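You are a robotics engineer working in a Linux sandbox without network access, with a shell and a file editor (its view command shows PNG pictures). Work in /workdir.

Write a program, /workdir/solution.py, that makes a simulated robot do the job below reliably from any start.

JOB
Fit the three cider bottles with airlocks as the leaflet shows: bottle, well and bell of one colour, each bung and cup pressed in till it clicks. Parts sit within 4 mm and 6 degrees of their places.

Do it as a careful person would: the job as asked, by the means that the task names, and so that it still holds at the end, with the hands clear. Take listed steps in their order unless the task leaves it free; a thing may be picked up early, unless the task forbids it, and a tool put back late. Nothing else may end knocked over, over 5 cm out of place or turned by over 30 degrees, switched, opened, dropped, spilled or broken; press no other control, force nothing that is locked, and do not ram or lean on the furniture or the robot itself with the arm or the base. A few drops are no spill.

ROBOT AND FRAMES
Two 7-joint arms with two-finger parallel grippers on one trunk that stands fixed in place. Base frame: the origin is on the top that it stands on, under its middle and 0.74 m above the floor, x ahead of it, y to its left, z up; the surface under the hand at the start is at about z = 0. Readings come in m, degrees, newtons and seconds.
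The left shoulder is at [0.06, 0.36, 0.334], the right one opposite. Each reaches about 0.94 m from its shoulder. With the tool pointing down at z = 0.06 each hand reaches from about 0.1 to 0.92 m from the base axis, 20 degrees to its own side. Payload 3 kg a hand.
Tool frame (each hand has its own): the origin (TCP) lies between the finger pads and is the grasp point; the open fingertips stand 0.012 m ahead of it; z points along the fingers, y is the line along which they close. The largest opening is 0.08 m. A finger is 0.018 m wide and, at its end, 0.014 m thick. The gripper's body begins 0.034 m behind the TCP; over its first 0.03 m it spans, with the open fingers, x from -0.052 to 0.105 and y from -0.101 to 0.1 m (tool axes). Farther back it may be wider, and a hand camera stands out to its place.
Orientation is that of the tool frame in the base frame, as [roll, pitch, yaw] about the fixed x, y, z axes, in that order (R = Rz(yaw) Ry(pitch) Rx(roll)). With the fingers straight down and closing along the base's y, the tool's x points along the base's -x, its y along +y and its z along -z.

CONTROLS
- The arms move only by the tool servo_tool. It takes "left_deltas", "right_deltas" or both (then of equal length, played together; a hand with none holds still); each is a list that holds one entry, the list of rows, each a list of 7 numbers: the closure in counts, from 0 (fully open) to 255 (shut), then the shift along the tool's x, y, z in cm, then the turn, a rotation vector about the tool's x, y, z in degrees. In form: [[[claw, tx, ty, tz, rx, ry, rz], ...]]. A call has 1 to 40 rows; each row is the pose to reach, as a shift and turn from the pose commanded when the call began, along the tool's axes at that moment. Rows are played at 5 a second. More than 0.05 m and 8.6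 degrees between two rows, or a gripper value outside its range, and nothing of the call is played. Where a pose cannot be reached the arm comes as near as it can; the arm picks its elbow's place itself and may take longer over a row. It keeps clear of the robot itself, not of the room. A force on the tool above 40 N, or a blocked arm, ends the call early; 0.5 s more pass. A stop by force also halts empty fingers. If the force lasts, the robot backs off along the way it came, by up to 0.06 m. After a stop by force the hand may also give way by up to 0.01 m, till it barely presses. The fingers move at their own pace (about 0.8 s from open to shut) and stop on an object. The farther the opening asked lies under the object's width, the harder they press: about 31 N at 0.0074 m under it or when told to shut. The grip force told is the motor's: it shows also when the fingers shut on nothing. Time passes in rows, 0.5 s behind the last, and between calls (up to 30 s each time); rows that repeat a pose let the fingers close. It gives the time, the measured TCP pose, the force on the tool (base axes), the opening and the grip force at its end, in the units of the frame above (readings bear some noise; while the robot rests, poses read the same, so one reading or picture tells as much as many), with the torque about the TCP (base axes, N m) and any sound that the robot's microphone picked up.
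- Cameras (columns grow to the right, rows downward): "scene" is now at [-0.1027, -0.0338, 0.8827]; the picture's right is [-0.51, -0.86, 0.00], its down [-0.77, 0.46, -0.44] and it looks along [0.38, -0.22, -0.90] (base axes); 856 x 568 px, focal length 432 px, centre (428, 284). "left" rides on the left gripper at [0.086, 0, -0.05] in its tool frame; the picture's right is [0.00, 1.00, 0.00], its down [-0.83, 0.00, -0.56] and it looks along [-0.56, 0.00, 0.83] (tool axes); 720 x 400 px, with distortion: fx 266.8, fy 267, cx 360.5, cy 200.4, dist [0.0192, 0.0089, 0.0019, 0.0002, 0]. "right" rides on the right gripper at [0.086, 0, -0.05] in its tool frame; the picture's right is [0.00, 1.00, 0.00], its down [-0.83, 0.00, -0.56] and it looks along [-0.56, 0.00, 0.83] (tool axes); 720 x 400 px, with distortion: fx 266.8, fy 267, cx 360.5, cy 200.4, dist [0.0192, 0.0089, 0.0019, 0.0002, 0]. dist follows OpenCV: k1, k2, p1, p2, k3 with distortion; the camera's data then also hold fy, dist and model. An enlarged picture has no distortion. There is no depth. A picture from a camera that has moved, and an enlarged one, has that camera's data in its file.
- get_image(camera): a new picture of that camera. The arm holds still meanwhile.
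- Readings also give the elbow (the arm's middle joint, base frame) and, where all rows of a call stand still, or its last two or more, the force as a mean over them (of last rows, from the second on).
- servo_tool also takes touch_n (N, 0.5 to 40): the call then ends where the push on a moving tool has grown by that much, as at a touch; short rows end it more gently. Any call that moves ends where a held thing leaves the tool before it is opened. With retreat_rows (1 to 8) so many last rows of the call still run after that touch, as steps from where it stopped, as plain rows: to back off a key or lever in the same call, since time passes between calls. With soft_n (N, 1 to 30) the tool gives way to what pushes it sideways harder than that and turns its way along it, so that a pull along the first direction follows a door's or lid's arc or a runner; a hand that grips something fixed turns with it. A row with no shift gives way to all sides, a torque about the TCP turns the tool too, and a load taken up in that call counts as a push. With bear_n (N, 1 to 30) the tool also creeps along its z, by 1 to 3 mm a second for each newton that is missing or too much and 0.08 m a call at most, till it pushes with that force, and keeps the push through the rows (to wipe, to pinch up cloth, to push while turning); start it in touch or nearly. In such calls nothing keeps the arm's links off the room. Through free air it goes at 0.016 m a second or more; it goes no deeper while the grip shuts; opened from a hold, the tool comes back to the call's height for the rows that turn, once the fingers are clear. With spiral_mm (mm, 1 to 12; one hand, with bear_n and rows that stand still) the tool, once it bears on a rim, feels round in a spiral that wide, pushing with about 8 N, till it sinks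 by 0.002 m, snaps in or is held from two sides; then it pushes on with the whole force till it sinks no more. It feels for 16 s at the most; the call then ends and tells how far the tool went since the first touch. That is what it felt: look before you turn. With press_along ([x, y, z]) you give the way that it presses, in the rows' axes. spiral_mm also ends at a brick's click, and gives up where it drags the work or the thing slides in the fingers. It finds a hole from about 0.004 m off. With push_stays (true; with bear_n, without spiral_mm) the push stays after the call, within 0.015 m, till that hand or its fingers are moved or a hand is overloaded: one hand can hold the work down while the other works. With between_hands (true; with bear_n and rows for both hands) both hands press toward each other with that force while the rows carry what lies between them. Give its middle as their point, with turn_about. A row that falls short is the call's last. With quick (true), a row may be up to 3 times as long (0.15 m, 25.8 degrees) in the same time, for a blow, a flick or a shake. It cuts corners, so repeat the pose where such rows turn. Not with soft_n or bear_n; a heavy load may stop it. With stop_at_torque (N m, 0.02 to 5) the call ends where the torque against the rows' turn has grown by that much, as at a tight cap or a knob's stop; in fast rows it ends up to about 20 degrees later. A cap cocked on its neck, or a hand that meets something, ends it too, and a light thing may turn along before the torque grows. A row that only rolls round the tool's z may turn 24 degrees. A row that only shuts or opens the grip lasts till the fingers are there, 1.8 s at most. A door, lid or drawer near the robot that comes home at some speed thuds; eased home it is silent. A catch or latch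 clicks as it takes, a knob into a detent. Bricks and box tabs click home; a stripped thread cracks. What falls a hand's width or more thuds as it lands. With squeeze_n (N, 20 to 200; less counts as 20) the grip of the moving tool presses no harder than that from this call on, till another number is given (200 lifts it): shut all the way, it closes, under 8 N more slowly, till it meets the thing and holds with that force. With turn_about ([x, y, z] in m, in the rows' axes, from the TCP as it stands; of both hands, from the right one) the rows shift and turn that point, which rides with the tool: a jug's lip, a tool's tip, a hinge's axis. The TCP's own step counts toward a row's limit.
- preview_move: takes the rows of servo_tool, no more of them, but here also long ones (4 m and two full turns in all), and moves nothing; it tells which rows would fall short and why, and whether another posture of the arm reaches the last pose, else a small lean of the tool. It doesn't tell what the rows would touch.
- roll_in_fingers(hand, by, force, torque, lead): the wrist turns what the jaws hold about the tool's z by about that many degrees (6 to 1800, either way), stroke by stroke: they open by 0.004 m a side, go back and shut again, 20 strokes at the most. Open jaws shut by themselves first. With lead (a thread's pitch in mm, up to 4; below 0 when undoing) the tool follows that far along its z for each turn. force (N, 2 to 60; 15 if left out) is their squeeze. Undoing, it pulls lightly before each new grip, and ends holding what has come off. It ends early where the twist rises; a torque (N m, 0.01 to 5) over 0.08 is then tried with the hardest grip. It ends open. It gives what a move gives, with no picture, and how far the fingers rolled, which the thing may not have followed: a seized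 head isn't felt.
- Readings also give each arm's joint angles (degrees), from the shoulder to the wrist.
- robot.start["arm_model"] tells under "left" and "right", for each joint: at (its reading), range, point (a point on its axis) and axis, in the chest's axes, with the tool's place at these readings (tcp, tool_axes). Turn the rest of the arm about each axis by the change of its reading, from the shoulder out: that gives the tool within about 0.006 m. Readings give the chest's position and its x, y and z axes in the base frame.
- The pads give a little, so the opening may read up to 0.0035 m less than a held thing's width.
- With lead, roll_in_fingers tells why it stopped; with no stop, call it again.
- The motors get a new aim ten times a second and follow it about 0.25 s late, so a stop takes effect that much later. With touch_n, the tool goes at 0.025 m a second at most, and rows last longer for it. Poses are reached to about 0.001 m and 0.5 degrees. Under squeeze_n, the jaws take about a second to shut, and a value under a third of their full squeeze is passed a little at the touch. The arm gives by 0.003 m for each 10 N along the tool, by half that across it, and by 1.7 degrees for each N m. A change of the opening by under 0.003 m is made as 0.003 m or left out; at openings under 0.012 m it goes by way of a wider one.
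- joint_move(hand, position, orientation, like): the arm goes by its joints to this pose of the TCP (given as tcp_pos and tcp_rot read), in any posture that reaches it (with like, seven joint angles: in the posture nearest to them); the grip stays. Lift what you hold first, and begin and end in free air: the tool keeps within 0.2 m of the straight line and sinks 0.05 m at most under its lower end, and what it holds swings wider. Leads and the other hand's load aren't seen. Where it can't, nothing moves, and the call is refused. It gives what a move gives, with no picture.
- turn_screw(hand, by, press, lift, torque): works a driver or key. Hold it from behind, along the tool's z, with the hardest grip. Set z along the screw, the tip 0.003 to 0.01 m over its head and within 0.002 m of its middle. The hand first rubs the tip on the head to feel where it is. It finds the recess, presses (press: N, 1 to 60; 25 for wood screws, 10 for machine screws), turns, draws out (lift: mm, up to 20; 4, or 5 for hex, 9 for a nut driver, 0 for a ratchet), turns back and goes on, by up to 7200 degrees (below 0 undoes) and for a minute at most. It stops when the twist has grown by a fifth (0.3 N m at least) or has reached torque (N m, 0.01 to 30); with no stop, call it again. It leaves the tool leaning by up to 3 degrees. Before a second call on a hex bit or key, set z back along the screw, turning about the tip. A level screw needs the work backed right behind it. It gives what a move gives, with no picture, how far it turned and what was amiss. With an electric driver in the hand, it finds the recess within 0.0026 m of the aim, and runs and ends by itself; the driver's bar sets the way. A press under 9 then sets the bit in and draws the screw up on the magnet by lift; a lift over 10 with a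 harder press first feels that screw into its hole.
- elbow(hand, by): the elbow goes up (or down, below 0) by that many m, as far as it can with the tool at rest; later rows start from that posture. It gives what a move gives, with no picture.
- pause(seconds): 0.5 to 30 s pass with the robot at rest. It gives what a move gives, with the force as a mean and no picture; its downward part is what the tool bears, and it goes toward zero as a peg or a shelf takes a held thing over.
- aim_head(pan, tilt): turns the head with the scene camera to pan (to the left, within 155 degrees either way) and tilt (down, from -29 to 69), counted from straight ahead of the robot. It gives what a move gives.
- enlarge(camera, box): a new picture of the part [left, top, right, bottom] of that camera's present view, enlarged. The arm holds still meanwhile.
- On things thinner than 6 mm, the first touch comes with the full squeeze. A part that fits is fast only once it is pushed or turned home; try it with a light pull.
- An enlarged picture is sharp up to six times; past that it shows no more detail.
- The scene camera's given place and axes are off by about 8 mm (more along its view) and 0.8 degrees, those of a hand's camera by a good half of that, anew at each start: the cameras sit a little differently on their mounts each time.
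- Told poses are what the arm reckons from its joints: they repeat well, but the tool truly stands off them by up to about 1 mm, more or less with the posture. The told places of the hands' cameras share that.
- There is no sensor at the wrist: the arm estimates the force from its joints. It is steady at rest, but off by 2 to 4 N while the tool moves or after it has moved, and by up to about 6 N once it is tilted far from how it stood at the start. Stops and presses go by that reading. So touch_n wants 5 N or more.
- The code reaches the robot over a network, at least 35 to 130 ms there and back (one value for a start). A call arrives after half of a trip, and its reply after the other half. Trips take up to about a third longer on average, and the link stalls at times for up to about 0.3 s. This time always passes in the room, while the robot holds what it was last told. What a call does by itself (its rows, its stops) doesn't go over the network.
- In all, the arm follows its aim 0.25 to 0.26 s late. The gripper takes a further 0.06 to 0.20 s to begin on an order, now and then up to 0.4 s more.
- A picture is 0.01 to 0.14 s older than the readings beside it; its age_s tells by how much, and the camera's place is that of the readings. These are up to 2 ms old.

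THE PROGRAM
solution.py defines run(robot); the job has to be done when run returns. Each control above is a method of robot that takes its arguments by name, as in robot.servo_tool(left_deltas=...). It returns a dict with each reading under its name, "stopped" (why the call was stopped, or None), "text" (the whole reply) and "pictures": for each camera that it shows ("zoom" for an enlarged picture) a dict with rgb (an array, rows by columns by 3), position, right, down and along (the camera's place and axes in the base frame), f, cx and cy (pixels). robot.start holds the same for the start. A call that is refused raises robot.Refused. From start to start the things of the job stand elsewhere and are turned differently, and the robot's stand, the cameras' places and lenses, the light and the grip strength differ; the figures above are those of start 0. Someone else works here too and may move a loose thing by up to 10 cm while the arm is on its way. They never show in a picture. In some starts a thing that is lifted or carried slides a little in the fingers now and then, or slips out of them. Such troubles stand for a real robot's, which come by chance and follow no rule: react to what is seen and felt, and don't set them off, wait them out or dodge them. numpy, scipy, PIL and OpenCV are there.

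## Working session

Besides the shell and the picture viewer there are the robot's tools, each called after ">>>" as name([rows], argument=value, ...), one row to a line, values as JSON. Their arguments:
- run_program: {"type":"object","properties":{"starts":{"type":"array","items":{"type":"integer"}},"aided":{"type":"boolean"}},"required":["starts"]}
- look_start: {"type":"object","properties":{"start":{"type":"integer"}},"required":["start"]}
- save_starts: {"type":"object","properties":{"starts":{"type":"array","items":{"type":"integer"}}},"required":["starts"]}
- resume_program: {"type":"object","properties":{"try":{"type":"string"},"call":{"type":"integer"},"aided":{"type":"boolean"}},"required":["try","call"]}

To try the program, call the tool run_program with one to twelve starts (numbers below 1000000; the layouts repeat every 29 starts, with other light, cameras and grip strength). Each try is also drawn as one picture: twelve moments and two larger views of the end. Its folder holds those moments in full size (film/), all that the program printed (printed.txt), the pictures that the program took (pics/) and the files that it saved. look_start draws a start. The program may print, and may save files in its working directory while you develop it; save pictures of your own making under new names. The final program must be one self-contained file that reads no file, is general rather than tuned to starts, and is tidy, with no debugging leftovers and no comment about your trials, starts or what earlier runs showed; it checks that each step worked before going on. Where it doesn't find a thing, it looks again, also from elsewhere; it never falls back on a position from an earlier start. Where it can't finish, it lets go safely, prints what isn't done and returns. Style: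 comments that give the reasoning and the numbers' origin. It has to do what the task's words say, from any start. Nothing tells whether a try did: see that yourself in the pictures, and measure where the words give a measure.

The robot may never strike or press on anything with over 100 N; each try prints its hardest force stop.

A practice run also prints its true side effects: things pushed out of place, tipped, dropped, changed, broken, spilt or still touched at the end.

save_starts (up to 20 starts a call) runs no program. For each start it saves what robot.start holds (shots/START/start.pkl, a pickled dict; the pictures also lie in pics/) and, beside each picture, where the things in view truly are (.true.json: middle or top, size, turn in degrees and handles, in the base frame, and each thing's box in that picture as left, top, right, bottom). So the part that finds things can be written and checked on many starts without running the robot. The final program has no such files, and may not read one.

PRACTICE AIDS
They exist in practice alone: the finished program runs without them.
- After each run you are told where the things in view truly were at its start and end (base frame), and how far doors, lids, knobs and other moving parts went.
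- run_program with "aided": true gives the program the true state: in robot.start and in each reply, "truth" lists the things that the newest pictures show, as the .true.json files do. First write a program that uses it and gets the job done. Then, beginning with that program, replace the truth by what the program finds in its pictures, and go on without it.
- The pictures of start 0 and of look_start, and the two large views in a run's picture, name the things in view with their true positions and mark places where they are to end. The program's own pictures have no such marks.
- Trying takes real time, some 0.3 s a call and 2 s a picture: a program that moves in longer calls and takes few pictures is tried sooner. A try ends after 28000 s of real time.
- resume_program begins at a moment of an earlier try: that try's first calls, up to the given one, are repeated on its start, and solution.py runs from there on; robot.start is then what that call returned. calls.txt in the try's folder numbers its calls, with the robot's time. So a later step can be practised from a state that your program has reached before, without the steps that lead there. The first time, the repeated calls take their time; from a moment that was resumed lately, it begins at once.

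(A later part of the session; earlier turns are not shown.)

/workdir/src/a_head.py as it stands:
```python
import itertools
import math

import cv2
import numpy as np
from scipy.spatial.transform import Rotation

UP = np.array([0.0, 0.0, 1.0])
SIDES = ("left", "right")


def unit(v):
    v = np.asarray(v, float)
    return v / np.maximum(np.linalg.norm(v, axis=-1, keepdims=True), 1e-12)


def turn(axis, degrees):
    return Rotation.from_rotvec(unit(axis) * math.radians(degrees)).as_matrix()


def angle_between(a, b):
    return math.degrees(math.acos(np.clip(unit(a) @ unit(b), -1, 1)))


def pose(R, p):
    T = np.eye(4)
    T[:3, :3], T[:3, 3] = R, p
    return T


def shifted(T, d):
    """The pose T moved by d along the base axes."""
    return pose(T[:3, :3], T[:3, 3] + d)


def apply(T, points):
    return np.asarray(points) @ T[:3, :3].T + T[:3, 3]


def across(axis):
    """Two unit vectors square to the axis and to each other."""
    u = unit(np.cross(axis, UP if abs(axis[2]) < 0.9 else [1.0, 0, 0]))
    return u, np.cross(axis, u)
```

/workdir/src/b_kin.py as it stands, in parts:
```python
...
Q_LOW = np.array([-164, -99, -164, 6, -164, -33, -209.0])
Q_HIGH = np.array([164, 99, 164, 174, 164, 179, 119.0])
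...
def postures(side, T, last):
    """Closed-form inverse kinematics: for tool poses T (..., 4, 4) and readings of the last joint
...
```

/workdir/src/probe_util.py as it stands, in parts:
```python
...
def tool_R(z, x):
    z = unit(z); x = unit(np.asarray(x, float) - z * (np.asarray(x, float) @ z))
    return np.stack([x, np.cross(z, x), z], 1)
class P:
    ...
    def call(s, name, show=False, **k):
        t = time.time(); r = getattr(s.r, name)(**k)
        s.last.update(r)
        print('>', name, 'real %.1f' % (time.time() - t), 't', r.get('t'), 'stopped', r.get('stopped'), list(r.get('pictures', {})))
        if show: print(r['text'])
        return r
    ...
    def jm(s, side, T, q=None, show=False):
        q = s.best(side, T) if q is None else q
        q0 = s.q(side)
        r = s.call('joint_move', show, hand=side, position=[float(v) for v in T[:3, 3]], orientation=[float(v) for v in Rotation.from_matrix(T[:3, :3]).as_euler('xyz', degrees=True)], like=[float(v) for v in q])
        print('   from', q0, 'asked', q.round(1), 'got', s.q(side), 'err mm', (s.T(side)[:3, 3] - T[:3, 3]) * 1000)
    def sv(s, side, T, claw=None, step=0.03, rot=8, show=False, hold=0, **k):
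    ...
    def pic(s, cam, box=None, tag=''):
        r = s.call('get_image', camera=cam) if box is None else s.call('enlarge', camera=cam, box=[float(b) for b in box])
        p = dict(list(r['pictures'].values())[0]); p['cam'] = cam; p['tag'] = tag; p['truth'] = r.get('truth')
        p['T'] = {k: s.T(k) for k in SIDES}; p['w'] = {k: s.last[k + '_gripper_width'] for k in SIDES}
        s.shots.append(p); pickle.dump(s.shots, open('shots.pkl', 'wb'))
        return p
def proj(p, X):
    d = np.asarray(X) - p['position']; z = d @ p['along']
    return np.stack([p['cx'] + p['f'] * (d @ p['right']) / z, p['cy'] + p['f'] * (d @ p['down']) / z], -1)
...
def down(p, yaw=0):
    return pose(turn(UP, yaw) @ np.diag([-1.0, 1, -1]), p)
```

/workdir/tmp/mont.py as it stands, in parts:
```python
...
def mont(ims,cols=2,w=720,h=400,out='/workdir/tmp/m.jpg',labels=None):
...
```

```bash
cd /workdir && grep -E " w 0.0[0-4]" runs/007_start1/printed.txt | cut -c60-200| head -12; cat > tmp/t4.py <<'E'
exec(open('src/a_head.py').read()+open('src/b_kin.py').read()+open('src/probe_util.py').read())
import pickle,sys
sys.path.insert(0,'tmp'); from mont import mont
S=pickle.load(open('runs/007_start1/shots.pkl','rb'))
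mont([p['rgb'][:,:,::-1] for p in S],3,560,311,labels=[f"{i} {p['tag']}" for i,p in enumerate(S)])
E
python3 tmp/t4.py
```

```text
 -0.429   0.0295] err mm [ 0.   0.  -0.5] F [2.3, 1.0, -1.0] w 0.0241 29.5
 -0.4298  0.2998] err mm [-0.7 -0.8 -0.2] F [1.4, 0.3, -1.7] w 0.0237 29.4
 -0.4287  0.0497] err mm [-0.5  0.3 -0.3] F [-0.2, -0.7, 0.4] w 0.0237 29.6
 -0.4281  0.0314] err mm [-0.9  0.9  0.4] F [0.8, -1.8, -0.8] w 0.0237 29.6
 -0.1133  0.0552] err mm [-0.1 -0.3 -0.8] F [1.0, 1.4, 2.2] w 0.0166 30.5
 -0.1132  0.3008] err mm [ 0.8 -0.2  0.8] F [1.5, 0.3, -0.4] w 0.0166 29.3
 -0.1119  0.076 ] err mm [0.2 1.1 0. ] F [1.4, -1.7, -0.7] w 0.0166 30.0
 -0.1133  0.0571] err mm [ 0.2 -0.3  0.1] F [-0.2, 1.6, 0.5] w 0.0166 30.6
0.4411 0.1571] err mm [0.  0.1 0.1] F [2.9, 1.2, 0.9] w 0.0285 29.8
0.4403 0.4571] err mm [-1.1 -0.7  0.1] F [1.7, 0.3, -7.4] w 0.0285 30.4
0.1507 0.4557] err mm [0.  0.7 0.7] F [1.4, 0.1, -3.9] w 0.0285 29.6
```

View /workdir/tmp/m.jpg

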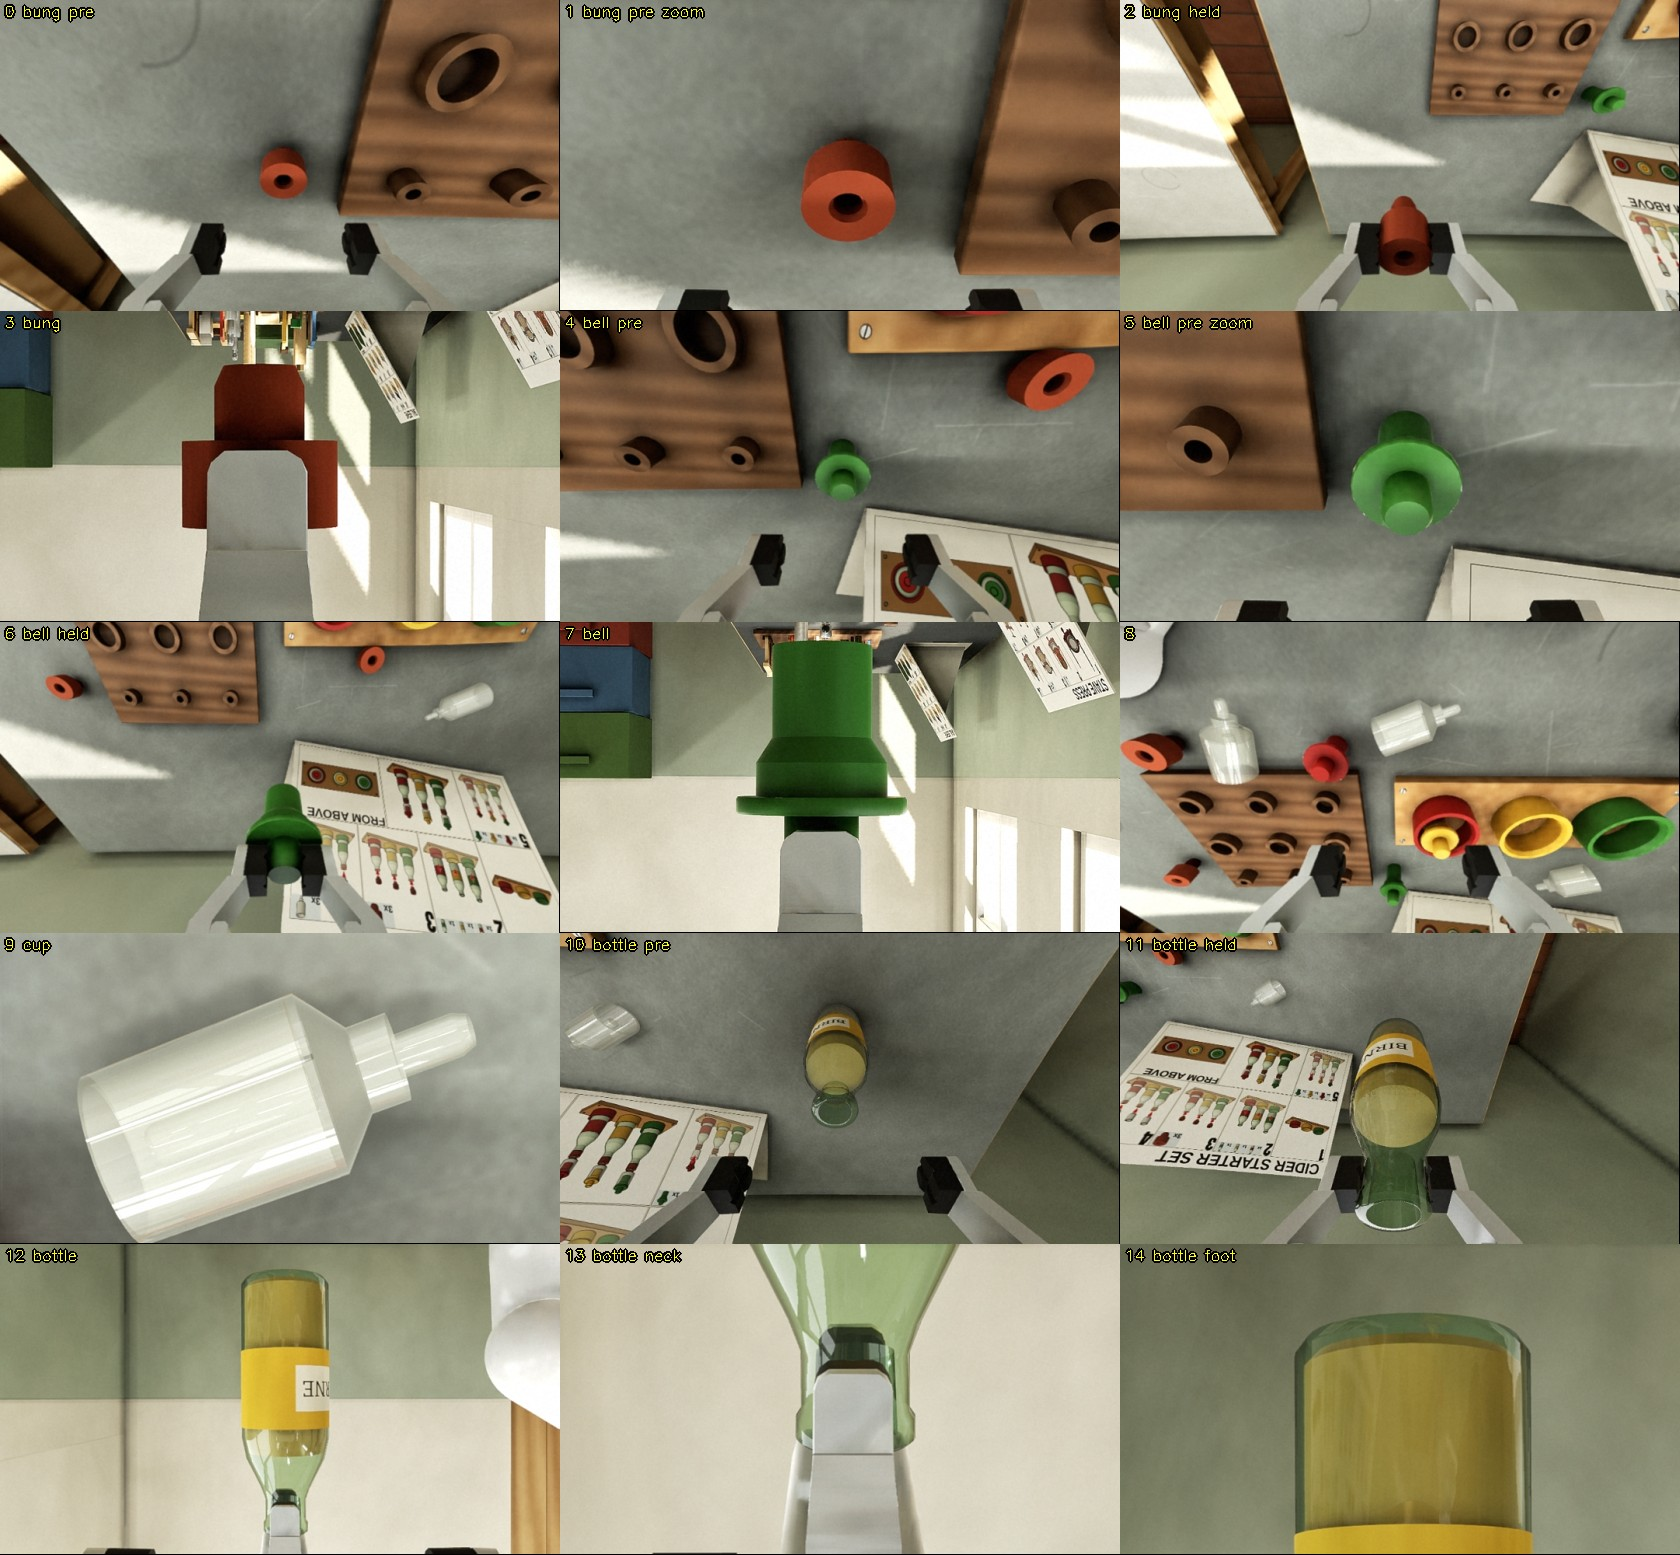

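```bash
cd /workdir && cat > tmp/t5.py <<'E'
exec(open('src/a_head.py').read()+open('src/b_kin.py').read()+open('src/probe_util.py').read())
import pickle,sys
sys.path.insert(0,'tmp'); from mont import mont
S=pickle.load(open('runs/007_start1/shots.pkl','rb'))
def rect(p,o,ex,ez,ur,vr,res,g):
    u=np.arange(-ur,ur,res); v=np.arange(vr[1],vr[0],-res)
    U,V=np.meshgrid(u,v); X=o+U[...,None]*ex+V[...,None]*ez
    m=proj(p,X).astype(np.float32)-0.5
    im=cv2.remap(p['rgb'][:,:,::-1].copy(),m[...,0],m[...,1],cv2.INTER_CUBIC)
    ov=im.copy()
    for a in range(-100,100,g):
        x=int((a/1000+ur)/res); cv2.line(ov,(x,0),(x,im.shape[0]),(255,0,0) if a else (0,0,255),1); cv2.putText(im,str(a),(x+2,12),0,0.4,(255,0,255),1);cv2.putText(ov,str(a),(x+2,12),0,0.4,(255,0,255),1)
    for a in range(-100,200,g):
        y=int((vr[1]-a/1000)/res); cv2.line(ov,(0,y),(im.shape[1],y),(255,0,0) if a else (0,0,255),1); cv2.putText(im,str(a),(2,y-2),0,0.4,(255,0,255),1);cv2.putText(ov,str(a),(2,y-2),0,0.4,(255,0,255),1)
    return cv2.addWeighted(im,0.6,ov,0.4,0)
X=np.array([1.,0,0])
out=[rect(S[3],np.array([0.3523,-0.1,0.3615]),X,UP,0.022,(-0.005,0.06),0.00008,5),
 rect(S[7],np.array([0.3523,-0.1,0.3505]),X,UP,0.022,(-0.005,0.06),0.00008,5)]
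p=S[9]; best=None
# cup axis from the picture: tip and mouth on the plane z = 0.019
def onz(p,u,v,z):
    d=p['along']+p['right']*(u-p['cx'])/p['f']+p['down']*(v-p['cy'])/p['f']; return p['position']+d*(z-p['position'][2])/d[2]
a=onz(p,475*720/560,(1028-933)*720/560,0.019); b=onz(p,112*720/560,(1160-933)*720/560,0.019); ez=unit(b-a); print(a,b,np.linalg.norm(b-a))
ex=unit(np.cross(ez,a-p['position']))
out.append(rect(p,a,ex,ez,0.024,(-0.005,0.085),0.00011,5))
out.append(rect(S[12],np.array([0.3505,0.15,0.299]),X,UP,0.04,(-0.005,0.18),0.000228,10))
mont(out,4,480,812)
E
python3 tmp/t5.py
```

```text
[ 0.1331 -0.05    0.019 ] [ 0.1608 -0.1215  0.019 ] 0.07670422578217194
```

View /workdir/tmp/m.jpg

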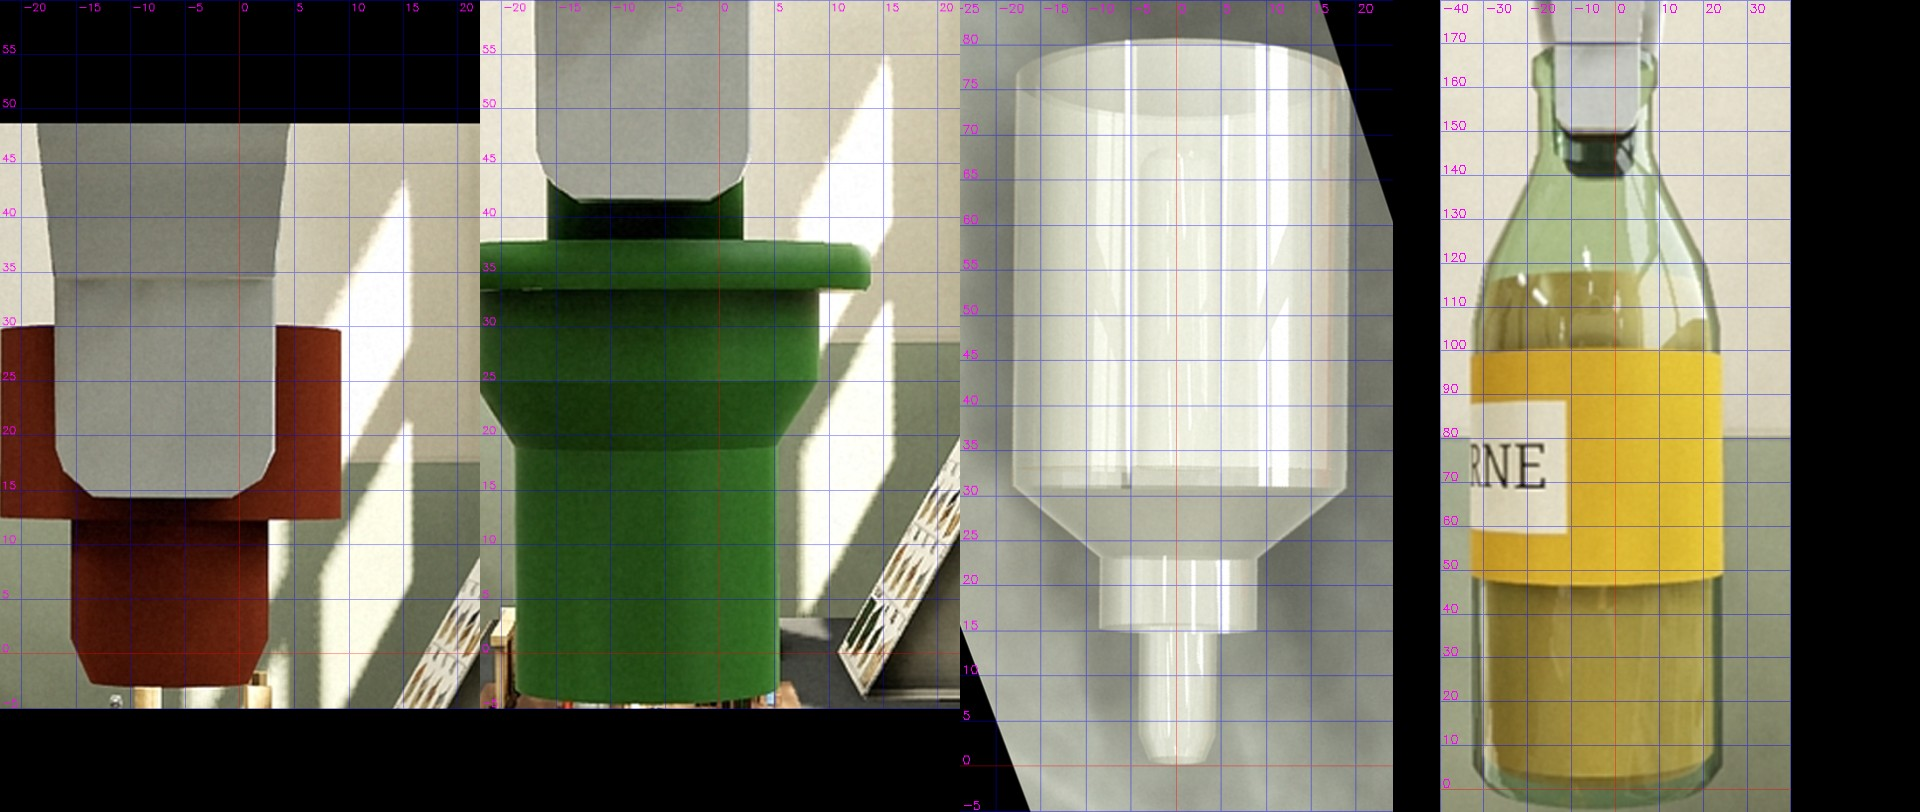

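```bash
cd /workdir && cat > tmp/t6.py <<'E'
exec(open('src/a_head.py').read()+open('src/b_kin.py').read()+open('src/probe_util.py').read())
import json
p={k:np.array(v) for k,v in json.load(open('runs/004_start1/pics/006_zoom.json')).items()}
def onz(p,u,v,z):
    d=p['along']+p['right']*(u-p['cx'])/p['f']+p['down']*(v-p['cy'])/p['f']; return p['position']+d*(z-p['position'][2])/d[2]
e1=np.array([0.265,-0.06,0.072])-onz(p,657,361,0.072); e2=np.array([0.34,0.01,0.032])-onz(p,503,230,0.032); print(e1,e2)
for u,v in((169,334),(398,350),(630,370)): print(onz(p,u,v,0.042)+(e1+e2)/2)
print(np.linalg.norm(onz(p,310,350,0.042)-onz(p,487,350,0.042)),np.linalg.norm(onz(p,321,350,0.042)-onz(p,477,350,0.042)),np.linalg.norm(onz(p,329,355,0.038)-onz(p,469,355,0.038)))
for u,v in((65,240),(764,302),(755,531),(23,464)): print('corner',onz(p,u,v,0.016)+(e1+e2)/2)
for u,v in((283,64),(128,112)): print('cup',onz(p,u,v,0.019)+(e1+e2)/2)
pp=P.__new__(P)
for side in SIDES:
  for az in range(0,360,30):
    for sx in (1,-1):
        z=np.array([np.cos(np.radians(az)),np.sin(np.radians(az)),0])
        Q=postures(side,pose(tool_R(z,UP*sx),[0.27,0.14,0.24]),np.arange(-205,116,1.0)).reshape(-1,7); Q=Q[~np.isnan(Q).any(1)]
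        if len(Q):
            m=np.minimum(Q-Q_LOW,Q_HIGH-Q).min(1); print(side,az,sx,Q[m.argmax()].round(),m.max().round())
E
python3 tmp/t6.py
```

```text
[ 0.0098 -0.0111  0.    ] [ 0.0097 -0.0118 -0.    ]
[0.2698 0.1518 0.042 ]
[0.272  0.0508 0.042 ]
[ 0.2725 -0.0509  0.042 ]
0.07753348981289297 0.06833460119102429 0.06154960820506032
corner [0.323  0.2119 0.016 ]
corner [ 0.3231 -0.1111  0.016 ]
corner [ 0.2133 -0.1109  0.016 ]
corner [0.2126 0.2111 0.016 ]
cup [0.425  0.1234 0.019 ]
cup [0.3915 0.1933 0.019 ]
left 0 1 [  -9.  -77.  125.  157.  145.  -28. -204.] 5.0
left 0 -1 [ -6. -82. 121. 155. 157. -26. -38.] 7.0
left 30 1 [ -4.  66.  89. 155. -84. 158.  -3.] 19.0
left 30 -1 [  -4.   66.   89.  155.  -84.  158. -183.] 19.0
left 60 1 [  4.  45.  75. 136. -56. 140.   5.] 38.0
left 60 -1 [   3.   48.   76.  136.  -56.  143. -173.] 36.0
left 90 1 [ 23.  29.  45. 124. -33. 129.   0.] 50.0
left 90 -1 [   6.   42.   62.  123.  -35.  137. -167.] 42.0
left 120 1 [108.  44. -57. 118.  -0. 124. -36.] 55.0
left 120 -1 [   5.   38.   50.  116.  -14.  132. -161.] 47.0
left 150 1 [  0.  32.  40. 119.   6. 124.  23.] 55.0
left 150 -1 [  -6.   35.   46.  119.    5.  123. -153.] 55.0
left 180 1 [ 73.  30. -49. 125.  35. 130.  -1.] 49.0
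left 180 -1 [  14.   20.   11.  128.   28.  118. -162.] 46.0
left 210 1 [ 89.  47. -77. 138.  58. 142.  -5.] 36.0
left 210 -1 [  80.   27.  -66.  140.   55.  126. -174.] 34.0
left 240 1 [ 97.  62. -89. 157.  86. 154.   6.] 17.0
left 240 -1 [  97.   62.  -89.  157.   86.  154. -174.] 17.0
left 270 1 [ -83.   82.   57.  157. -154.  -24. -146.] 9.0
left 270 -1 [ -83.   82.   57.  157. -154.  -24.   34.] 9.0
left 300 1 [-112.   95.   51.  173.  163.    2. -112.] 1.0
left 300 -1 [-112.   95.   51.  173.  163.    2.   68.] 1.0
left 330 1 [-157.   95.  -55.  172. -162.    1.  107.] 2.0
left 330 -1 [-157.   95.  -55.  172. -162.    1.  -73.] 2.0
right 0 1 [ 99.  20.  -9. 129. -89.  87. -31.] 45.0
right 0 -1 [-15. -88. 100. 136.  -9.  31. 107.] 11.0
right 30 1 [ -17.  -63.   97.  139. -108.   24.    4.] 35.0
right 30 -1 [ -17.  -65.   96.  139. -108.   22. -175.] 34.0
right 60 1 [ -17.  -62.  100.  148. -159.   48.   50.] 5.0
right 60 -1 [ -17.  -62.  100.  148. -159.   48. -130.] 5.0
right 90 1 [-26.  46.  80. 144. 137.  42. -18.] 27.0
right 90 -1 [ -20.   26.   75.  147.  139.   55. -183.] 25.0
right 120 1 [-23.  45.  74. 137.  84.  46.  24.] 37.0
right 120 -1 [ -23.   45.   74.  137.   84.   46. -156.] 37.0
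right 150 1 [ 69.  30. -28. 117.  85. 110.  33.] 57.0
right 150 -1 [  69.   30.  -28.  117.   85.  110. -147.] 57.0
right 180 1 [ 47.  42.   0.  91.  57. 120.  38.] 57.0
right 180 -1 [  47.   42.    0.   91.   57.  120. -142.] 57.0
right 210 1 [ 46.  62.  13.  58.  36. 141.  42.] 37.0
right 210 -1 [  46.   62.   13.   58.   36.  141. -138.] 37.0
right 300 1 [ 87.  51.  -3.  76. -49. 130. -39.] 48.0
right 300 -1 [130.  84. -75.  81.  -3. 110. 105.] 14.0
right 330 1 [ 92.  34.  -3. 105. -66. 108. -37.] 65.0
right 330 -1 [-28. -84. 102. 111.  -5.  72. 104.] 15.0
```

```bash
cd /workdir && cat >> src/probe_util.py <<'E'
def extra(r):
    return [l for l in r['text'].split('\n') if not l.startswith(('left_', 'right_', 'chest', 'head', 't:', 'left joints', 'right joints'))]
def truth(p, name, near):
    T = p.call('get_image', camera='scene')['truth']
    c = [t for t in T if name in t['name']]
    t = min(c, key=lambda t: np.linalg.norm(np.array(t['centre']) - near)); print('   truth', t['name'], t['centre'], t['tilt'])
    return np.array(t['centre'])
E
cat > src/p3.py <<'E'
def run(robot):
    p = P(robot)
    p.sv('left', shifted(p.T('left'), [-0.15, 0.2, 0.1]))
    p.sv('right', shifted(p.T('right'), [-0.25, 0.0, 0.1]))
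    p.jm('left', down([0.33, 0.358, 0.33], 0))
    g = down([0.253, 0.358, 0.157], 0)
    p.sv('left', shifted(g, [0, 0, 0.06]))
    p.sv('left', g, step=0.015)
    p.sv('left', g, claw=255)
    p.sv('left', shifted(g, [0, 0, 0.08]), step=0.02)
    w = down([0.2705, 0.1505, 0.157 + 0.016], 0)
    p.sv('left', shifted(w, [0, 0, 0.06]), step=0.02, hold=2)
    p.pic('left', tag='bottle over well')
    r = p.sv('left', shifted(w, [0, 0, -0.005]), step=0.005, touch_n=8); print(extra(r))
    p.sv('left', p.T('left'), claw=0)
    p.sv('left', shifted(w, [0, 0, 0.06]))
    p.pic('left', tag='bottle in well'); p.pic('left', [300, 130, 420, 200], tag='neck')
    p.sv('left', down([0.42, 0.4, 0.4]))
    b = truth(p, 'green cider', [0.27, 0.15, 0.1])
    g = down([0.38, -0.429, 0.028])
    p.sv('right', shifted(g, [0, 0, 0.05]), claw=60)
    p.sv('right', g, step=0.015)
    p.sv('right', g, claw=255)
    p.sv('right', shifted(g, [0, 0, 0.27]))
    w = down([b[0], b[1], 0.169 + 0.028], 45)
    p.sv('right', shifted(w, [0, 0, 0.09]))
    p.sv('right', shifted(w, [0, 0, 0.025]), hold=2)
    p.pic('right', tag='bung over neck'); p.pic('right', [260, 190, 460, 360], tag='bung over neck')
    for dz in np.arange(0.016, -0.013, -0.002):
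        r = p.sv('right', shifted(w, [0, 0, dz]), hold=2); print(dz, extra(r))
        if p.last['right_contact_force'][2] > 33: break
    p.pic('right', [260, 190, 460, 360], tag='bung in')
    p.sv('right', shifted(p.T('right'), [0, 0, 0.006]))
    p.sv('right', p.T('right'), claw=60)
    p.sv('right', shifted(w, [0, 0, 0.1]))
    p.sv('right', down([0.3, -0.15, 0.3], 0))
    b = truth(p, 'bung', [0.27, 0.15, 0.2])
    up = unit([0.36, -0.93, 0]); foot = np.array([0.145, -0.087, 0.019]) - 0.0385 * up
    g = pose(tool_R([0, 0, -1], up), foot + 0.05 * up + [0, 0, 0.002])
    p.jm('right', shifted(g, [0.1, 0, 0.27]))
    p.sv('right', shifted(g, [0, 0, 0.06]))
    p.pic('right', tag='cup pre')
    p.sv('right', g, step=0.015)
    p.sv('right', g, claw=255)
    p.sv('right', shifted(g, [0, 0, 0.06]))
    p.sv('right', shifted(g, [0.15, 0, 0.35]))
    p.pic('right', [200, 150, 520, 400], tag='cup held')
    z = np.array([np.cos(np.radians(130)), np.sin(np.radians(130)), 0])
    w = pose(tool_R(z, UP), np.array([b[0], b[1], 0.186 + 0.05]) - 0.002 * z)
    p.jm('right', shifted(w, [0, 0, 0.16]))
    p.sv('right', shifted(w, [0, 0, 0.025]), hold=2)
    p.pic('right', tag='cup over'); p.pic('right', [260, 130, 460, 400], tag='cup over')
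    s = p.pic('scene'); c = proj(s, [b[0], b[1], 0.23]); box = [c[0] - 45, c[1] - 30, c[0] + 45, c[1] + 30]
    p.pic('scene', box, tag='cup over')
    for dz in np.arange(0.016, -0.013, -0.002):
        r = p.sv('right', shifted(w, [0, 0, dz]), hold=2); print(dz, extra(r))
        if p.last['right_contact_force'][2] > 33: break
    p.pic('scene', box, tag='cup in')
    p.sv('right', shifted(p.T('right'), [0, 0, 0.005]))
    p.sv('right', p.T('right'), claw=0)
    p.sv('right', shifted(w, -0.06 * z))
    truth(p, 'cup', [0.27, 0.15, 0.2])
E
cat src/a_head.py src/b_kin.py src/probe_util.py src/p3.py > solution.py
```

```text
(no output)
```

>>> run_program(starts=[1], aided=true)

```text
start 1: the program ran to its end; ended at 99 s after 79 calls; force stops 0; side effects: none; picture: runs/008_start1/film.png
truly, at the start (base frame, m): green cider bottle middle [0.253, 0.358, 0.084], turned -2.0 degrees; green airlock bell middle [0.403, -0.113, 0.028], turned 174.0 degrees; yellow cider bottle middle [0.401, 0.441, 0.084], turned -63.0 degrees; yellow airlock bell middle [0.265, -0.06, 0.044], turned 130.0 degrees; red cider bottle middle [0.138, 0.183, 0.084], turned 158.0 degrees; red airlock bell middle [0.177, -0.172, 0.028], turned 123.0 degrees; rubber bung middle [0.38, -0.429, 0.016], turned 34.0 degrees; airlock cup middle [0.407, 0.157, 0.019], turned -153.0 degrees; rubber bung middle [0.34, 0.01, 0.016], turned -51.0 degrees; airlock cup middle [0.145, -0.087, 0.019], turned 111.0 degrees; rubber bung middle [0.174, -0.336, 0.016], turned -19.0 degrees; airlock cup middle [0.163, -0.267, 0.019], turned -106.0 degrees; leaflet middle [0.602, 0.102, 0.133], turned -101.0 degrees
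truly, at the end (base frame, m): green cider bottle middle [0.253, 0.358, 0.084], turned -2.0 degrees; green airlock bell middle [0.403, -0.113, 0.028], turned 174.0 degrees; yellow cider bottle middle [0.401, 0.441, 0.084], turned -63.0 degrees; yellow airlock bell middle [0.265, -0.06, 0.044], turned 130.0 degrees; red cider bottle middle [0.138, 0.183, 0.084], turned 158.0 degrees; red airlock bell middle [0.177, -0.172, 0.028], turned 123.0 degrees; rubber bung middle [0.468, -0.439, 0.014], turned -23.0 degrees; airlock cup middle [0.407, 0.157, 0.019], turned -153.0 degrees; rubber bung middle [0.393, 0.025, 0.014], turned -138.0 degrees; airlock cup middle [0.434, -0.001, 0.019], turned -120.0 degrees; rubber bung middle [0.174, -0.336, 0.016], turned -19.0 degrees; airlock cup middle [0.163, -0.267, 0.019], turned -106.0 degrees; leaflet middle [0.602, 0.102, 0.133], turned -101.0 degrees; airlock board middle [0.32, -0.265, 0.016], turned -90.0 degrees
3, 0.3, 0.6] w 0.0352 28.4
0.006 []
> servo_tool real 1.5 t 86.1 stopped None []
   q [-21.2  23.6  48.4 135.9  67.8  82.5  31.8] p [0.3408 0.0084 0.2396] err mm [-0.4856 -0.0679 -0.4   ] F [1.5, 1.7, -0.9] w 0.0352 28.6
0.004 []
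> servo_tool real 1.5 t 87.2 stopped None []
   q [-21.2  23.6  48.3 136.1  68.2  82.2  31.5] p [0.3412 0.0086 0.238 ] err mm [-0.0856  0.1321  0.    ] F [2.0, 2.1, 0.0] w 0.0352 28.7
0.002 []
> servo_tool real 1.6 t 88.4 stopped None []
   q [-20.9  24.3  48.1 135.7  67.5  82.1  31.5] p [0.3412 0.0087 0.236 ] err mm [-0.0856  0.2321  0.    ] F [2.0, 0.8, -0.1] w 0.0352 28.8
0.0 []
> servo_tool real 1.6 t 89.6 stopped None []
   q [-21.   24.3  48.  136.   67.8  81.8  31.1] p [0.3412 0.0076 0.234 ] err mm [-0.0856 -0.8679  0.    ] F [0.9, 2.2, 0.4] w 0.0352 29.0
-0.0020000000000000018 []
> servo_tool real 1.7 t 90.8 stopped None []
   q [-20.7  24.7  47.8 135.8  67.8  81.5  31. ] p [0.3413 0.0091 0.2322] err mm [0.0144 0.6321 0.2   ] F [1.9, -0.2, 0.2] w 0.0352 29.0
-0.004 []
> servo_tool real 1.4 t 92.0 stopped None []
   q [-20.5  25.3  47.6 135.5  67.   81.6  31.1] p [0.3415 0.0081 0.2302] err mm [ 0.2144 -0.3679  0.2   ] F [1.6, 0.8, 0.7] w 0.0352 28.6
-0.005999999999999998 []
> servo_tool real 1.4 t 93.2 stopped None []
   q [-20.4  25.4  47.5 135.7  67.5  81.   30.7] p [0.3413 0.0089 0.228 ] err mm [0.0144 0.4321 0.    ] F [2.0, 1.1, 0.1] w 0.0352 28.8
-0.008 []
> servo_tool real 1.3 t 94.3 stopped None []
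   q [-20.4  25.7  47.3 135.7  67.2  80.9  30.6] p [0.3415 0.008  0.226 ] err mm [ 0.2144 -0.4679  0.    ] F [0.4, 0.4, 1.2] w 0.0352 28.9
-0.010000000000000002 []
> servo_tool real 1.4 t 95.5 stopped None []
   q [-20.   26.4  47.1 135.3  66.6  80.8  30.7] p [0.3417 0.009  0.224 ] err mm [0.4144 0.5321 0.    ] F [2.3, 0.7, 0.0] w 0.0352 28.4
-0.012 []
> enlarge real 1.6 t None stopped None ['zoom']
> servo_tool real 1.0 t 96.4 stopped None []
   q [-20.3  25.6  47.4 135.4  67.   81.3  31. ] p [0.3416 0.0089 0.2287] err mm [-0.1 -0.1 -0.3] F [0.6, 0.5, -1.0] w 0.0352 28.9
> servo_tool real 1.5 t 97.8 stopped None []
   q [-20.3  25.6  47.4 135.4  67.   81.3  31. ] p [0.3416 0.0089 0.2286] err mm [ 0.   0.  -0.1] F [0.5, 0.7, -1.0] w 0.0799 0.0
> servo_tool real 0.9 t 99.0 stopped None []
   q [-24.3  25.   43.9 132.8  61.7  87.   32.8] p [ 0.379  -0.0382  0.2357] err mm [-0.8528 -0.7052 -0.3   ] F [0.5, 0.8, -1.5] w 0.0799 0.0
> get_image real 1.4 t None stopped None ['scene']
   truth airlock cup [0.407, 0.157, 0.019] 90
```

```bash
cd /workdir; grep -v "^>" runs/008_start1/printed.txt | sed -e 's/q \[[^]]*\] //' | head -52 | cut -c1-220; cat > tmp/show.py <<'E'
import pickle,sys
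sys.path.insert(0,'/workdir/tmp'); from mont import mont
S=pickle.load(open(sys.argv[1]+'/shots.pkl','rb'))
idx=[int(a) for a in sys.argv[2:]] or range(len(S))
mont([S[i]['rgb'][:,:,::-1] for i in idx],3,560,311,labels=[f"{i} {S[i]['tag']}" for i in idx])
E
python3 tmp/show.py runs/008_start1 0 1 2 3 4 5 6 7 8
```

```text
   p [0.4763 0.307  0.3964] err mm [-0.2  0.5  0.4] F [3.5, -0.8, -1.4] w 0.0799 0.0
   p [ 0.4437 -0.3599  0.3957] err mm [-0.5  0.1  0.2] F [-0.3, -1.6, 0.2] w 0.0799 0.2
   from [ 12.  -24.7  -4.1 134.4  -1.8  70.4   8.8] asked [  9.5 -54.6  -8.2 163.3  -7.   71.2   7. ] got [  8.3 -54.9  -7.2 163.6  -6.2  70.9   6.1] err mm [-0.8 -0.3 -0.1]
   p [0.2831 0.3575 0.2604] err mm [30.1 -0.5 43.4] F [1.1, 0.7, 1.5] w 0.0799 0.1
   p [0.2829 0.3575 0.2604] err mm [ 29.9  -0.5 103.4] F [0.9, 0.7, 1.5] w 0.0799 0.0
   p [0.2829 0.3576 0.2603] err mm [ 29.9  -0.4 103.3] F [1.0, 0.4, 1.4] w 0.0 23.3
   p [0.2829 0.3575 0.2603] err mm [29.9 -0.5 23.3] F [1.0, 0.7, 1.4] w 0.0 23.3
   p [0.2705 0.1514 0.2337] err mm [0.  0.9 0.7] F [1.4, 1.2, -0.2] w 0.0 23.5
   p [0.2706 0.1504 0.1677] err mm [ 0.1 -0.1 -0.3] F [2.6, 1.5, 4.2] w 0.0 23.5
[]
   p [0.2706 0.1504 0.1677] err mm [0. 0. 0.] F [2.5, 1.4, 4.1] w 0.0799 0.0
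   p [0.2702 0.1509 0.2336] err mm [-0.3  0.4  0.6] F [0.6, -0.3, -2.2] w 0.0799 0.1
   p [0.42   0.4018 0.398 ] err mm [ 0.   1.8 -2. ] F [0.2, 0.1, -1.8] w 0.0799 0.0
   truth green cider bottle [0.253, 0.358, 0.084] 0
   p [ 0.3795 -0.429   0.0783] err mm [-0.5  0.   0.3] F [-0.7, -0.5, 1.4] w 0.0611 0.0
   p [ 0.3809 -0.4292  0.028 ] err mm [ 0.9 -0.2  0. ] F [-0.5, 1.4, 1.1] w 0.0611 0.0
   p [ 0.3799 -0.4287  0.0275] err mm [-0.1  0.3 -0.5] F [-0.9, 0.1, -0.5] w 0.0 24.1
   p [ 0.3788 -0.4284  0.2984] err mm [-1.2  0.6  0.4] F [1.4, -0.2, -1.0] w 0.0 23.6
   p [0.267  0.2703 0.2865] err mm [ 14.  -87.7  -0.5] F [0.2, 0.2, 0.6] w 0.0 23.6
   p [0.2672 0.27   0.2867] err mm [ 14.2 -88.   64.7] F [0.3, 0.1, 0.6] w 0.0 23.4
   p [0.2672 0.27   0.2867] err mm [ 14.2 -88.   73.7] F [0.3, -0.1, 0.6] w 0.0 22.9
0.016 ['right hand out of reach, approached as far as the arm can: row 1 (row 1: the arm would meet the other arm; short by 0.029 m and 1.0 degrees)']
   p [0.2672 0.27   0.2867] err mm [ 14.2 -88.   75.7] F [0.4, 0.1, 0.6] w 0.0 22.8
0.014 ['right hand out of reach, approached as far as the arm can: row 1 (row 1: the arm would meet the other arm; short by 0.029 m and 1.0 degrees)']
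   p [0.2672 0.27   0.2867] err mm [ 14.2 -88.   77.7] F [0.2, 0.0, 0.5] w 0.0 23.6
0.012 ['right hand out of reach, approached as far as the arm can: row 1 (row 1: the arm would meet the other arm; short by 0.03 m and 1.0 degrees)']
   p [0.2672 0.27   0.2867] err mm [ 14.2 -88.   79.7] F [0.4, 0.1, 0.5] w 0.0 23.8
0.01 ['right hand out of reach, approached as far as the arm can: row 1 (row 1: the arm would meet the other arm; short by 0.03 m and 1.0 degrees)']
   p [0.2672 0.27   0.2867] err mm [ 14.2 -88.   81.7] F [0.4, 0.0, 0.6] w 0.0 23.3
0.008 ['right hand out of reach, approached as far as the arm can: row 1 (row 1: the arm would meet the other arm; short by 0.024 m and 1.0 degrees)']
   p [0.2672 0.27   0.2867] err mm [ 14.2 -88.   83.7] F [0.2, 0.0, 0.5] w 0.0 23.4
0.006 ['right hand out of reach, approached as far as the arm can: row 1 (row 1: the arm would meet the other arm; short by 0.024 m and 1.0 degrees)']
   p [0.2672 0.27   0.2867] err mm [ 14.2 -88.   85.7] F [0.4, 0.1, 0.6] w 0.0 24.0
0.004 ['right hand out of reach, approached as far as the arm can: row 1 (row 1: the arm would meet the other arm; short by 0.025 m and 1.0 degrees)']
   p [0.2672 0.27   0.2867] err mm [ 14.2 -88.   87.7] F [0.3, 0.1, 0.6] w 0.0 23.1
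0.002 ['right hand out of reach, approached as far as the arm can: row 1 (row 1: the arm would meet the other arm; short by 0.025 m and 1.0 degrees)']
   p [0.2672 0.27   0.2867] err mm [ 14.2 -88.   89.7] F [0.2, 0.1, 0.5] w 0.0 23.4
0.0 ['right hand out of reach, approached as far as the arm can: row 1 (row 1: the arm would meet the other arm; short by 0.025 m and 1.0 degrees)']
   p [0.2672 0.27   0.2867] err mm [ 14.2 -88.   91.7] F [0.2, 0.0, 0.6] w 0.0 23.4
-0.0020000000000000018 ['right hand out of reach, approached as far as the arm can: row 1 (row 1: the arm would meet the other arm; short by 0.026 m and 1.0 degrees)']
   p [0.2672 0.27   0.2867] err mm [ 14.2 -88.   93.7] F [0.2, 0.1, 0.6] w 0.0 23.4
-0.004 ['right hand out of reach, approached as far as the arm can: row 1 (row 1: the arm would meet the other arm; short by 0.026 m and 1.0 degrees)']
   p [0.2672 0.27   0.2867] err mm [ 14.2 -88.   95.7] F [0.3, 0.2, 0.5] w 0.0 23.7
-0.005999999999999998 ['right hand out of reach, approached as far as the arm can: row 1 (row 1: the arm would meet the other arm; short by 0.026 m and 1.0 degrees)']
   p [0.2672 0.27   0.2867] err mm [ 14.2 -88.   97.7] F [0.4, 0.1, 0.7] w 0.0 23.2
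-0.008 ['right hand out of reach, approached as far as the arm can: row 1 (row 1: the arm would meet the other arm; short by 0.026 m and 1.0 degrees)']
   p [0.2672 0.27   0.2867] err mm [ 14.2 -88.   99.7] F [0.3, 0.0, 0.5] w 0.0 23.7
-0.010000000000000002 ['right hand out of reach, approached as far as the arm can: row 1 (row 1: the arm would meet the other arm; short by 0.027 m and 1.0 degrees)']
   p [0.2672 0.27   0.2867] err mm [ 14.2 -88.  101.7] F [0.2, 0.0, 0.4] w 0.0 23.6
-0.012 ['right hand out of reach, approached as far as the arm can: row 1 (row 1: the arm would meet the other arm; short by 0.027 m and 1.0 degrees)']
   p [0.2673 0.2699 0.2933] err mm [ 0.1 -0.1  0.6] F [0.0, -0.7, -1.0] w 0.0 22.9
   p [0.2673 0.27   0.293 ] err mm [ 0.   0.1 -0.3] F [1.1, -1.7, 0.2] w 0.0614 0.0
```

View /workdir/tmp/m.jpg

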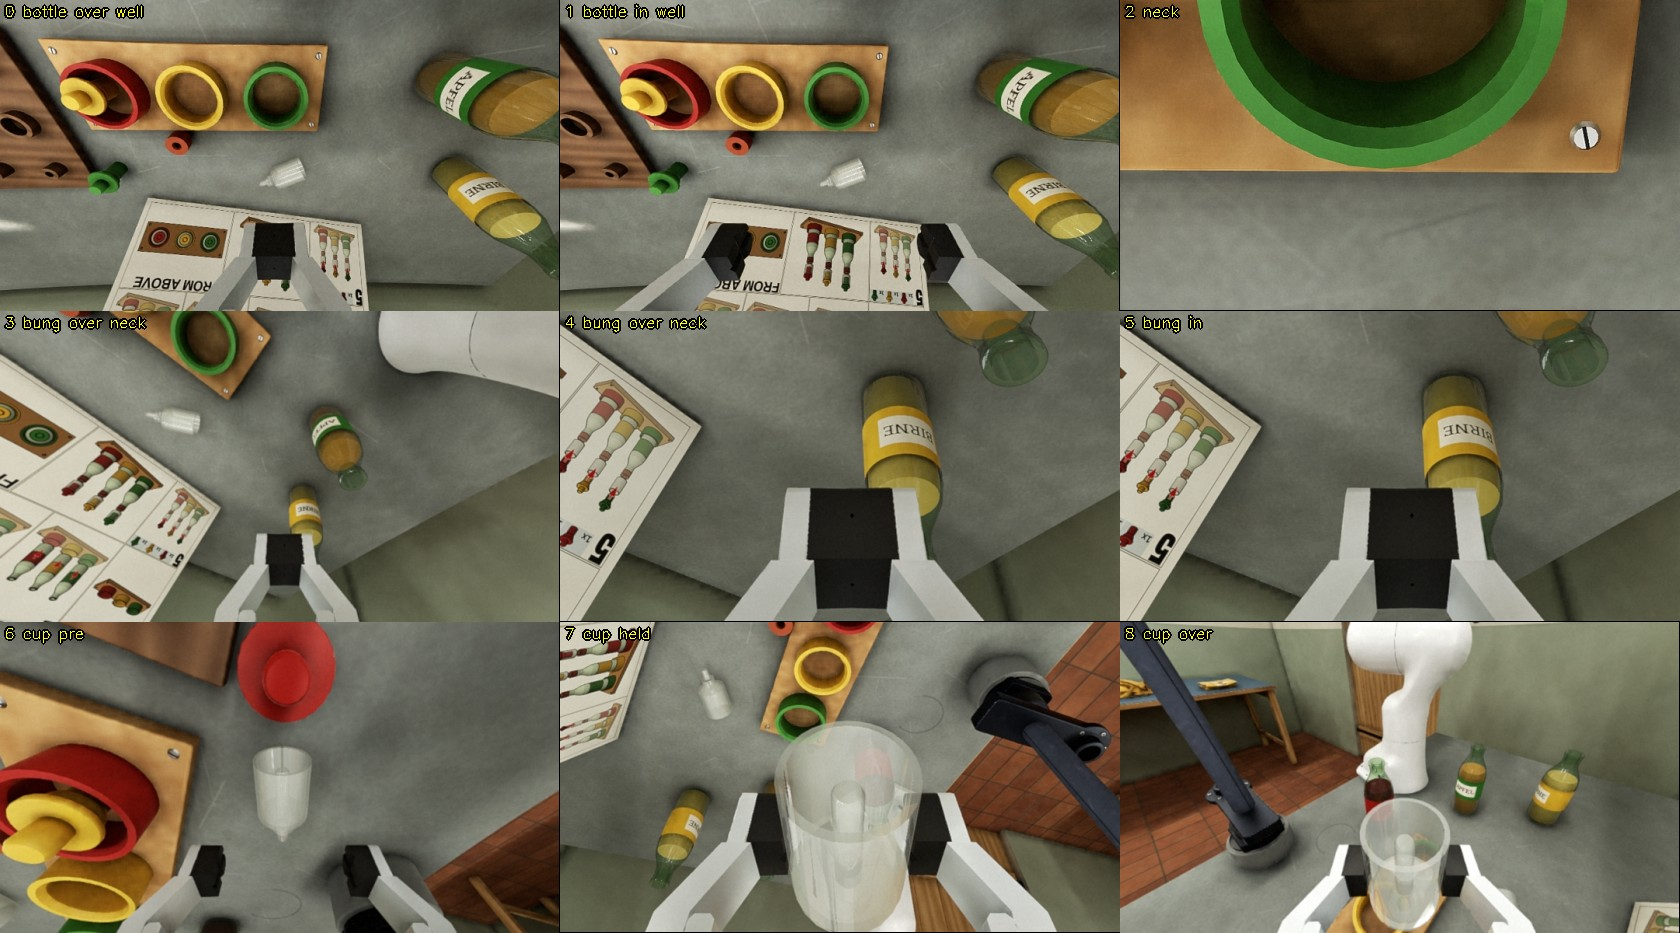

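```bash
cd /workdir && sed -n 12,22p runs/008_start1/calls.txt; cat > src/p4.py <<'E'
def run(robot):
    p = P(robot)
    print(p.T('right')[:3, 3], p.last['right_gripper_width'])
    p.claw['right'] = 60
    p.pic('right', [200, 190, 520, 370], tag='before')
    truth(p, 'bung', [0.38, -0.429, 0.016])
    g = p.T('right')
    r = p.sv('right', g, claw=255); print(extra(r))
    p.pic('right', [200, 190, 520, 370], tag='after')
    truth(p, 'bung', [0.38, -0.429, 0.016])
E
cat src/a_head.py src/b_kin.py src/probe_util.py src/p4.py > solution.py
```

```text
12 20.5 s servo_tool
13 20.6 s get_image
14 20.7 s enlarge
15 23.7 s servo_tool
16 23.8 s get_image
17 26.8 s servo_tool
18 28.2 s servo_tool
19 29.6 s servo_tool
20 32.1 s servo_tool
21 37.7 s servo_tool
22 38.5 s servo_tool
```

>>> resume_program(try="runs/008_start1", call=18, aided=true)

```text
start 1: the program ran to its end; ended at 30 s after 5 calls; force stops 0; side effects: none; picture: runs/009_start1/film.png
truly, at the start (base frame, m): green cider bottle middle [0.253, 0.358, 0.084], turned -2.0 degrees; green airlock bell middle [0.403, -0.113, 0.028], turned 174.0 degrees; yellow cider bottle middle [0.401, 0.441, 0.084], turned -63.0 degrees; yellow airlock bell middle [0.265, -0.06, 0.044], turned 130.0 degrees; red cider bottle middle [0.138, 0.183, 0.084], turned 158.0 degrees; red airlock bell middle [0.177, -0.172, 0.028], turned 123.0 degrees; rubber bung middle [0.38, -0.429, 0.016], turned 34.0 degrees; airlock cup middle [0.407, 0.157, 0.019], turned -153.0 degrees; rubber bung middle [0.34, 0.01, 0.016], turned -51.0 degrees; airlock cup middle [0.145, -0.087, 0.019], turned 111.0 degrees; rubber bung middle [0.174, -0.336, 0.016], turned -19.0 degrees; airlock cup middle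 [0.163, -0.267, 0.019], turned -106.0 degrees; leaflet middle [0.602, 0.102, 0.133], turned -101.0 degrees
truly, at the end (base frame, m): green cider bottle middle [0.253, 0.358, 0.084], turned -2.0 degrees; green airlock bell middle [0.403, -0.113, 0.028], turned 174.0 degrees; yellow cider bottle middle [0.401, 0.441, 0.084], turned -63.0 degrees; yellow airlock bell middle [0.265, -0.06, 0.044], turned 130.0 degrees; red cider bottle middle [0.138, 0.183, 0.084], turned 158.0 degrees; red airlock bell middle [0.177, -0.172, 0.028], turned 123.0 degrees; rubber bung middle [0.468, -0.439, 0.014], turned -23.0 degrees; airlock cup middle [0.407, 0.157, 0.019], turned -153.0 degrees; rubber bung middle [0.34, 0.01, 0.016], turned -51.0 degrees; airlock cup middle [0.145, -0.087, 0.019], turned 111.0 degrees; rubber bung middle [0.174, -0.336, 0.016], turned -19.0 degrees; airlock cup middle [0.163, -0.267, 0.019], turned -106.0 degrees; airlock board middle [0.32, -0.265, 0.016], turned -90.0 degrees
[ 0.3808 -0.4291  0.0278] 0.0611
> enlarge real 0.8 t None stopped None ['zoom']
> get_image real 1.2 t None stopped None ['scene']
   truth rubber bung [0.468, -0.439, 0.014] 90
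> servo_tool real 0.9 t 29.8 stopped None []
   q [ -9.5  14.6   0.1 165.6  10.   -0.1 -19.5] p [ 0.3806 -0.429   0.0278] err mm [-0.2  0.1  0. ] F [-1.0, 1.3, 1.1] w 0.0 23.4
[]
> enlarge real 0.7 t None stopped None ['zoom']
> get_image real 1.1 t None stopped None ['scene']
   truth rubber bung [0.468, -0.439, 0.014] 90
```

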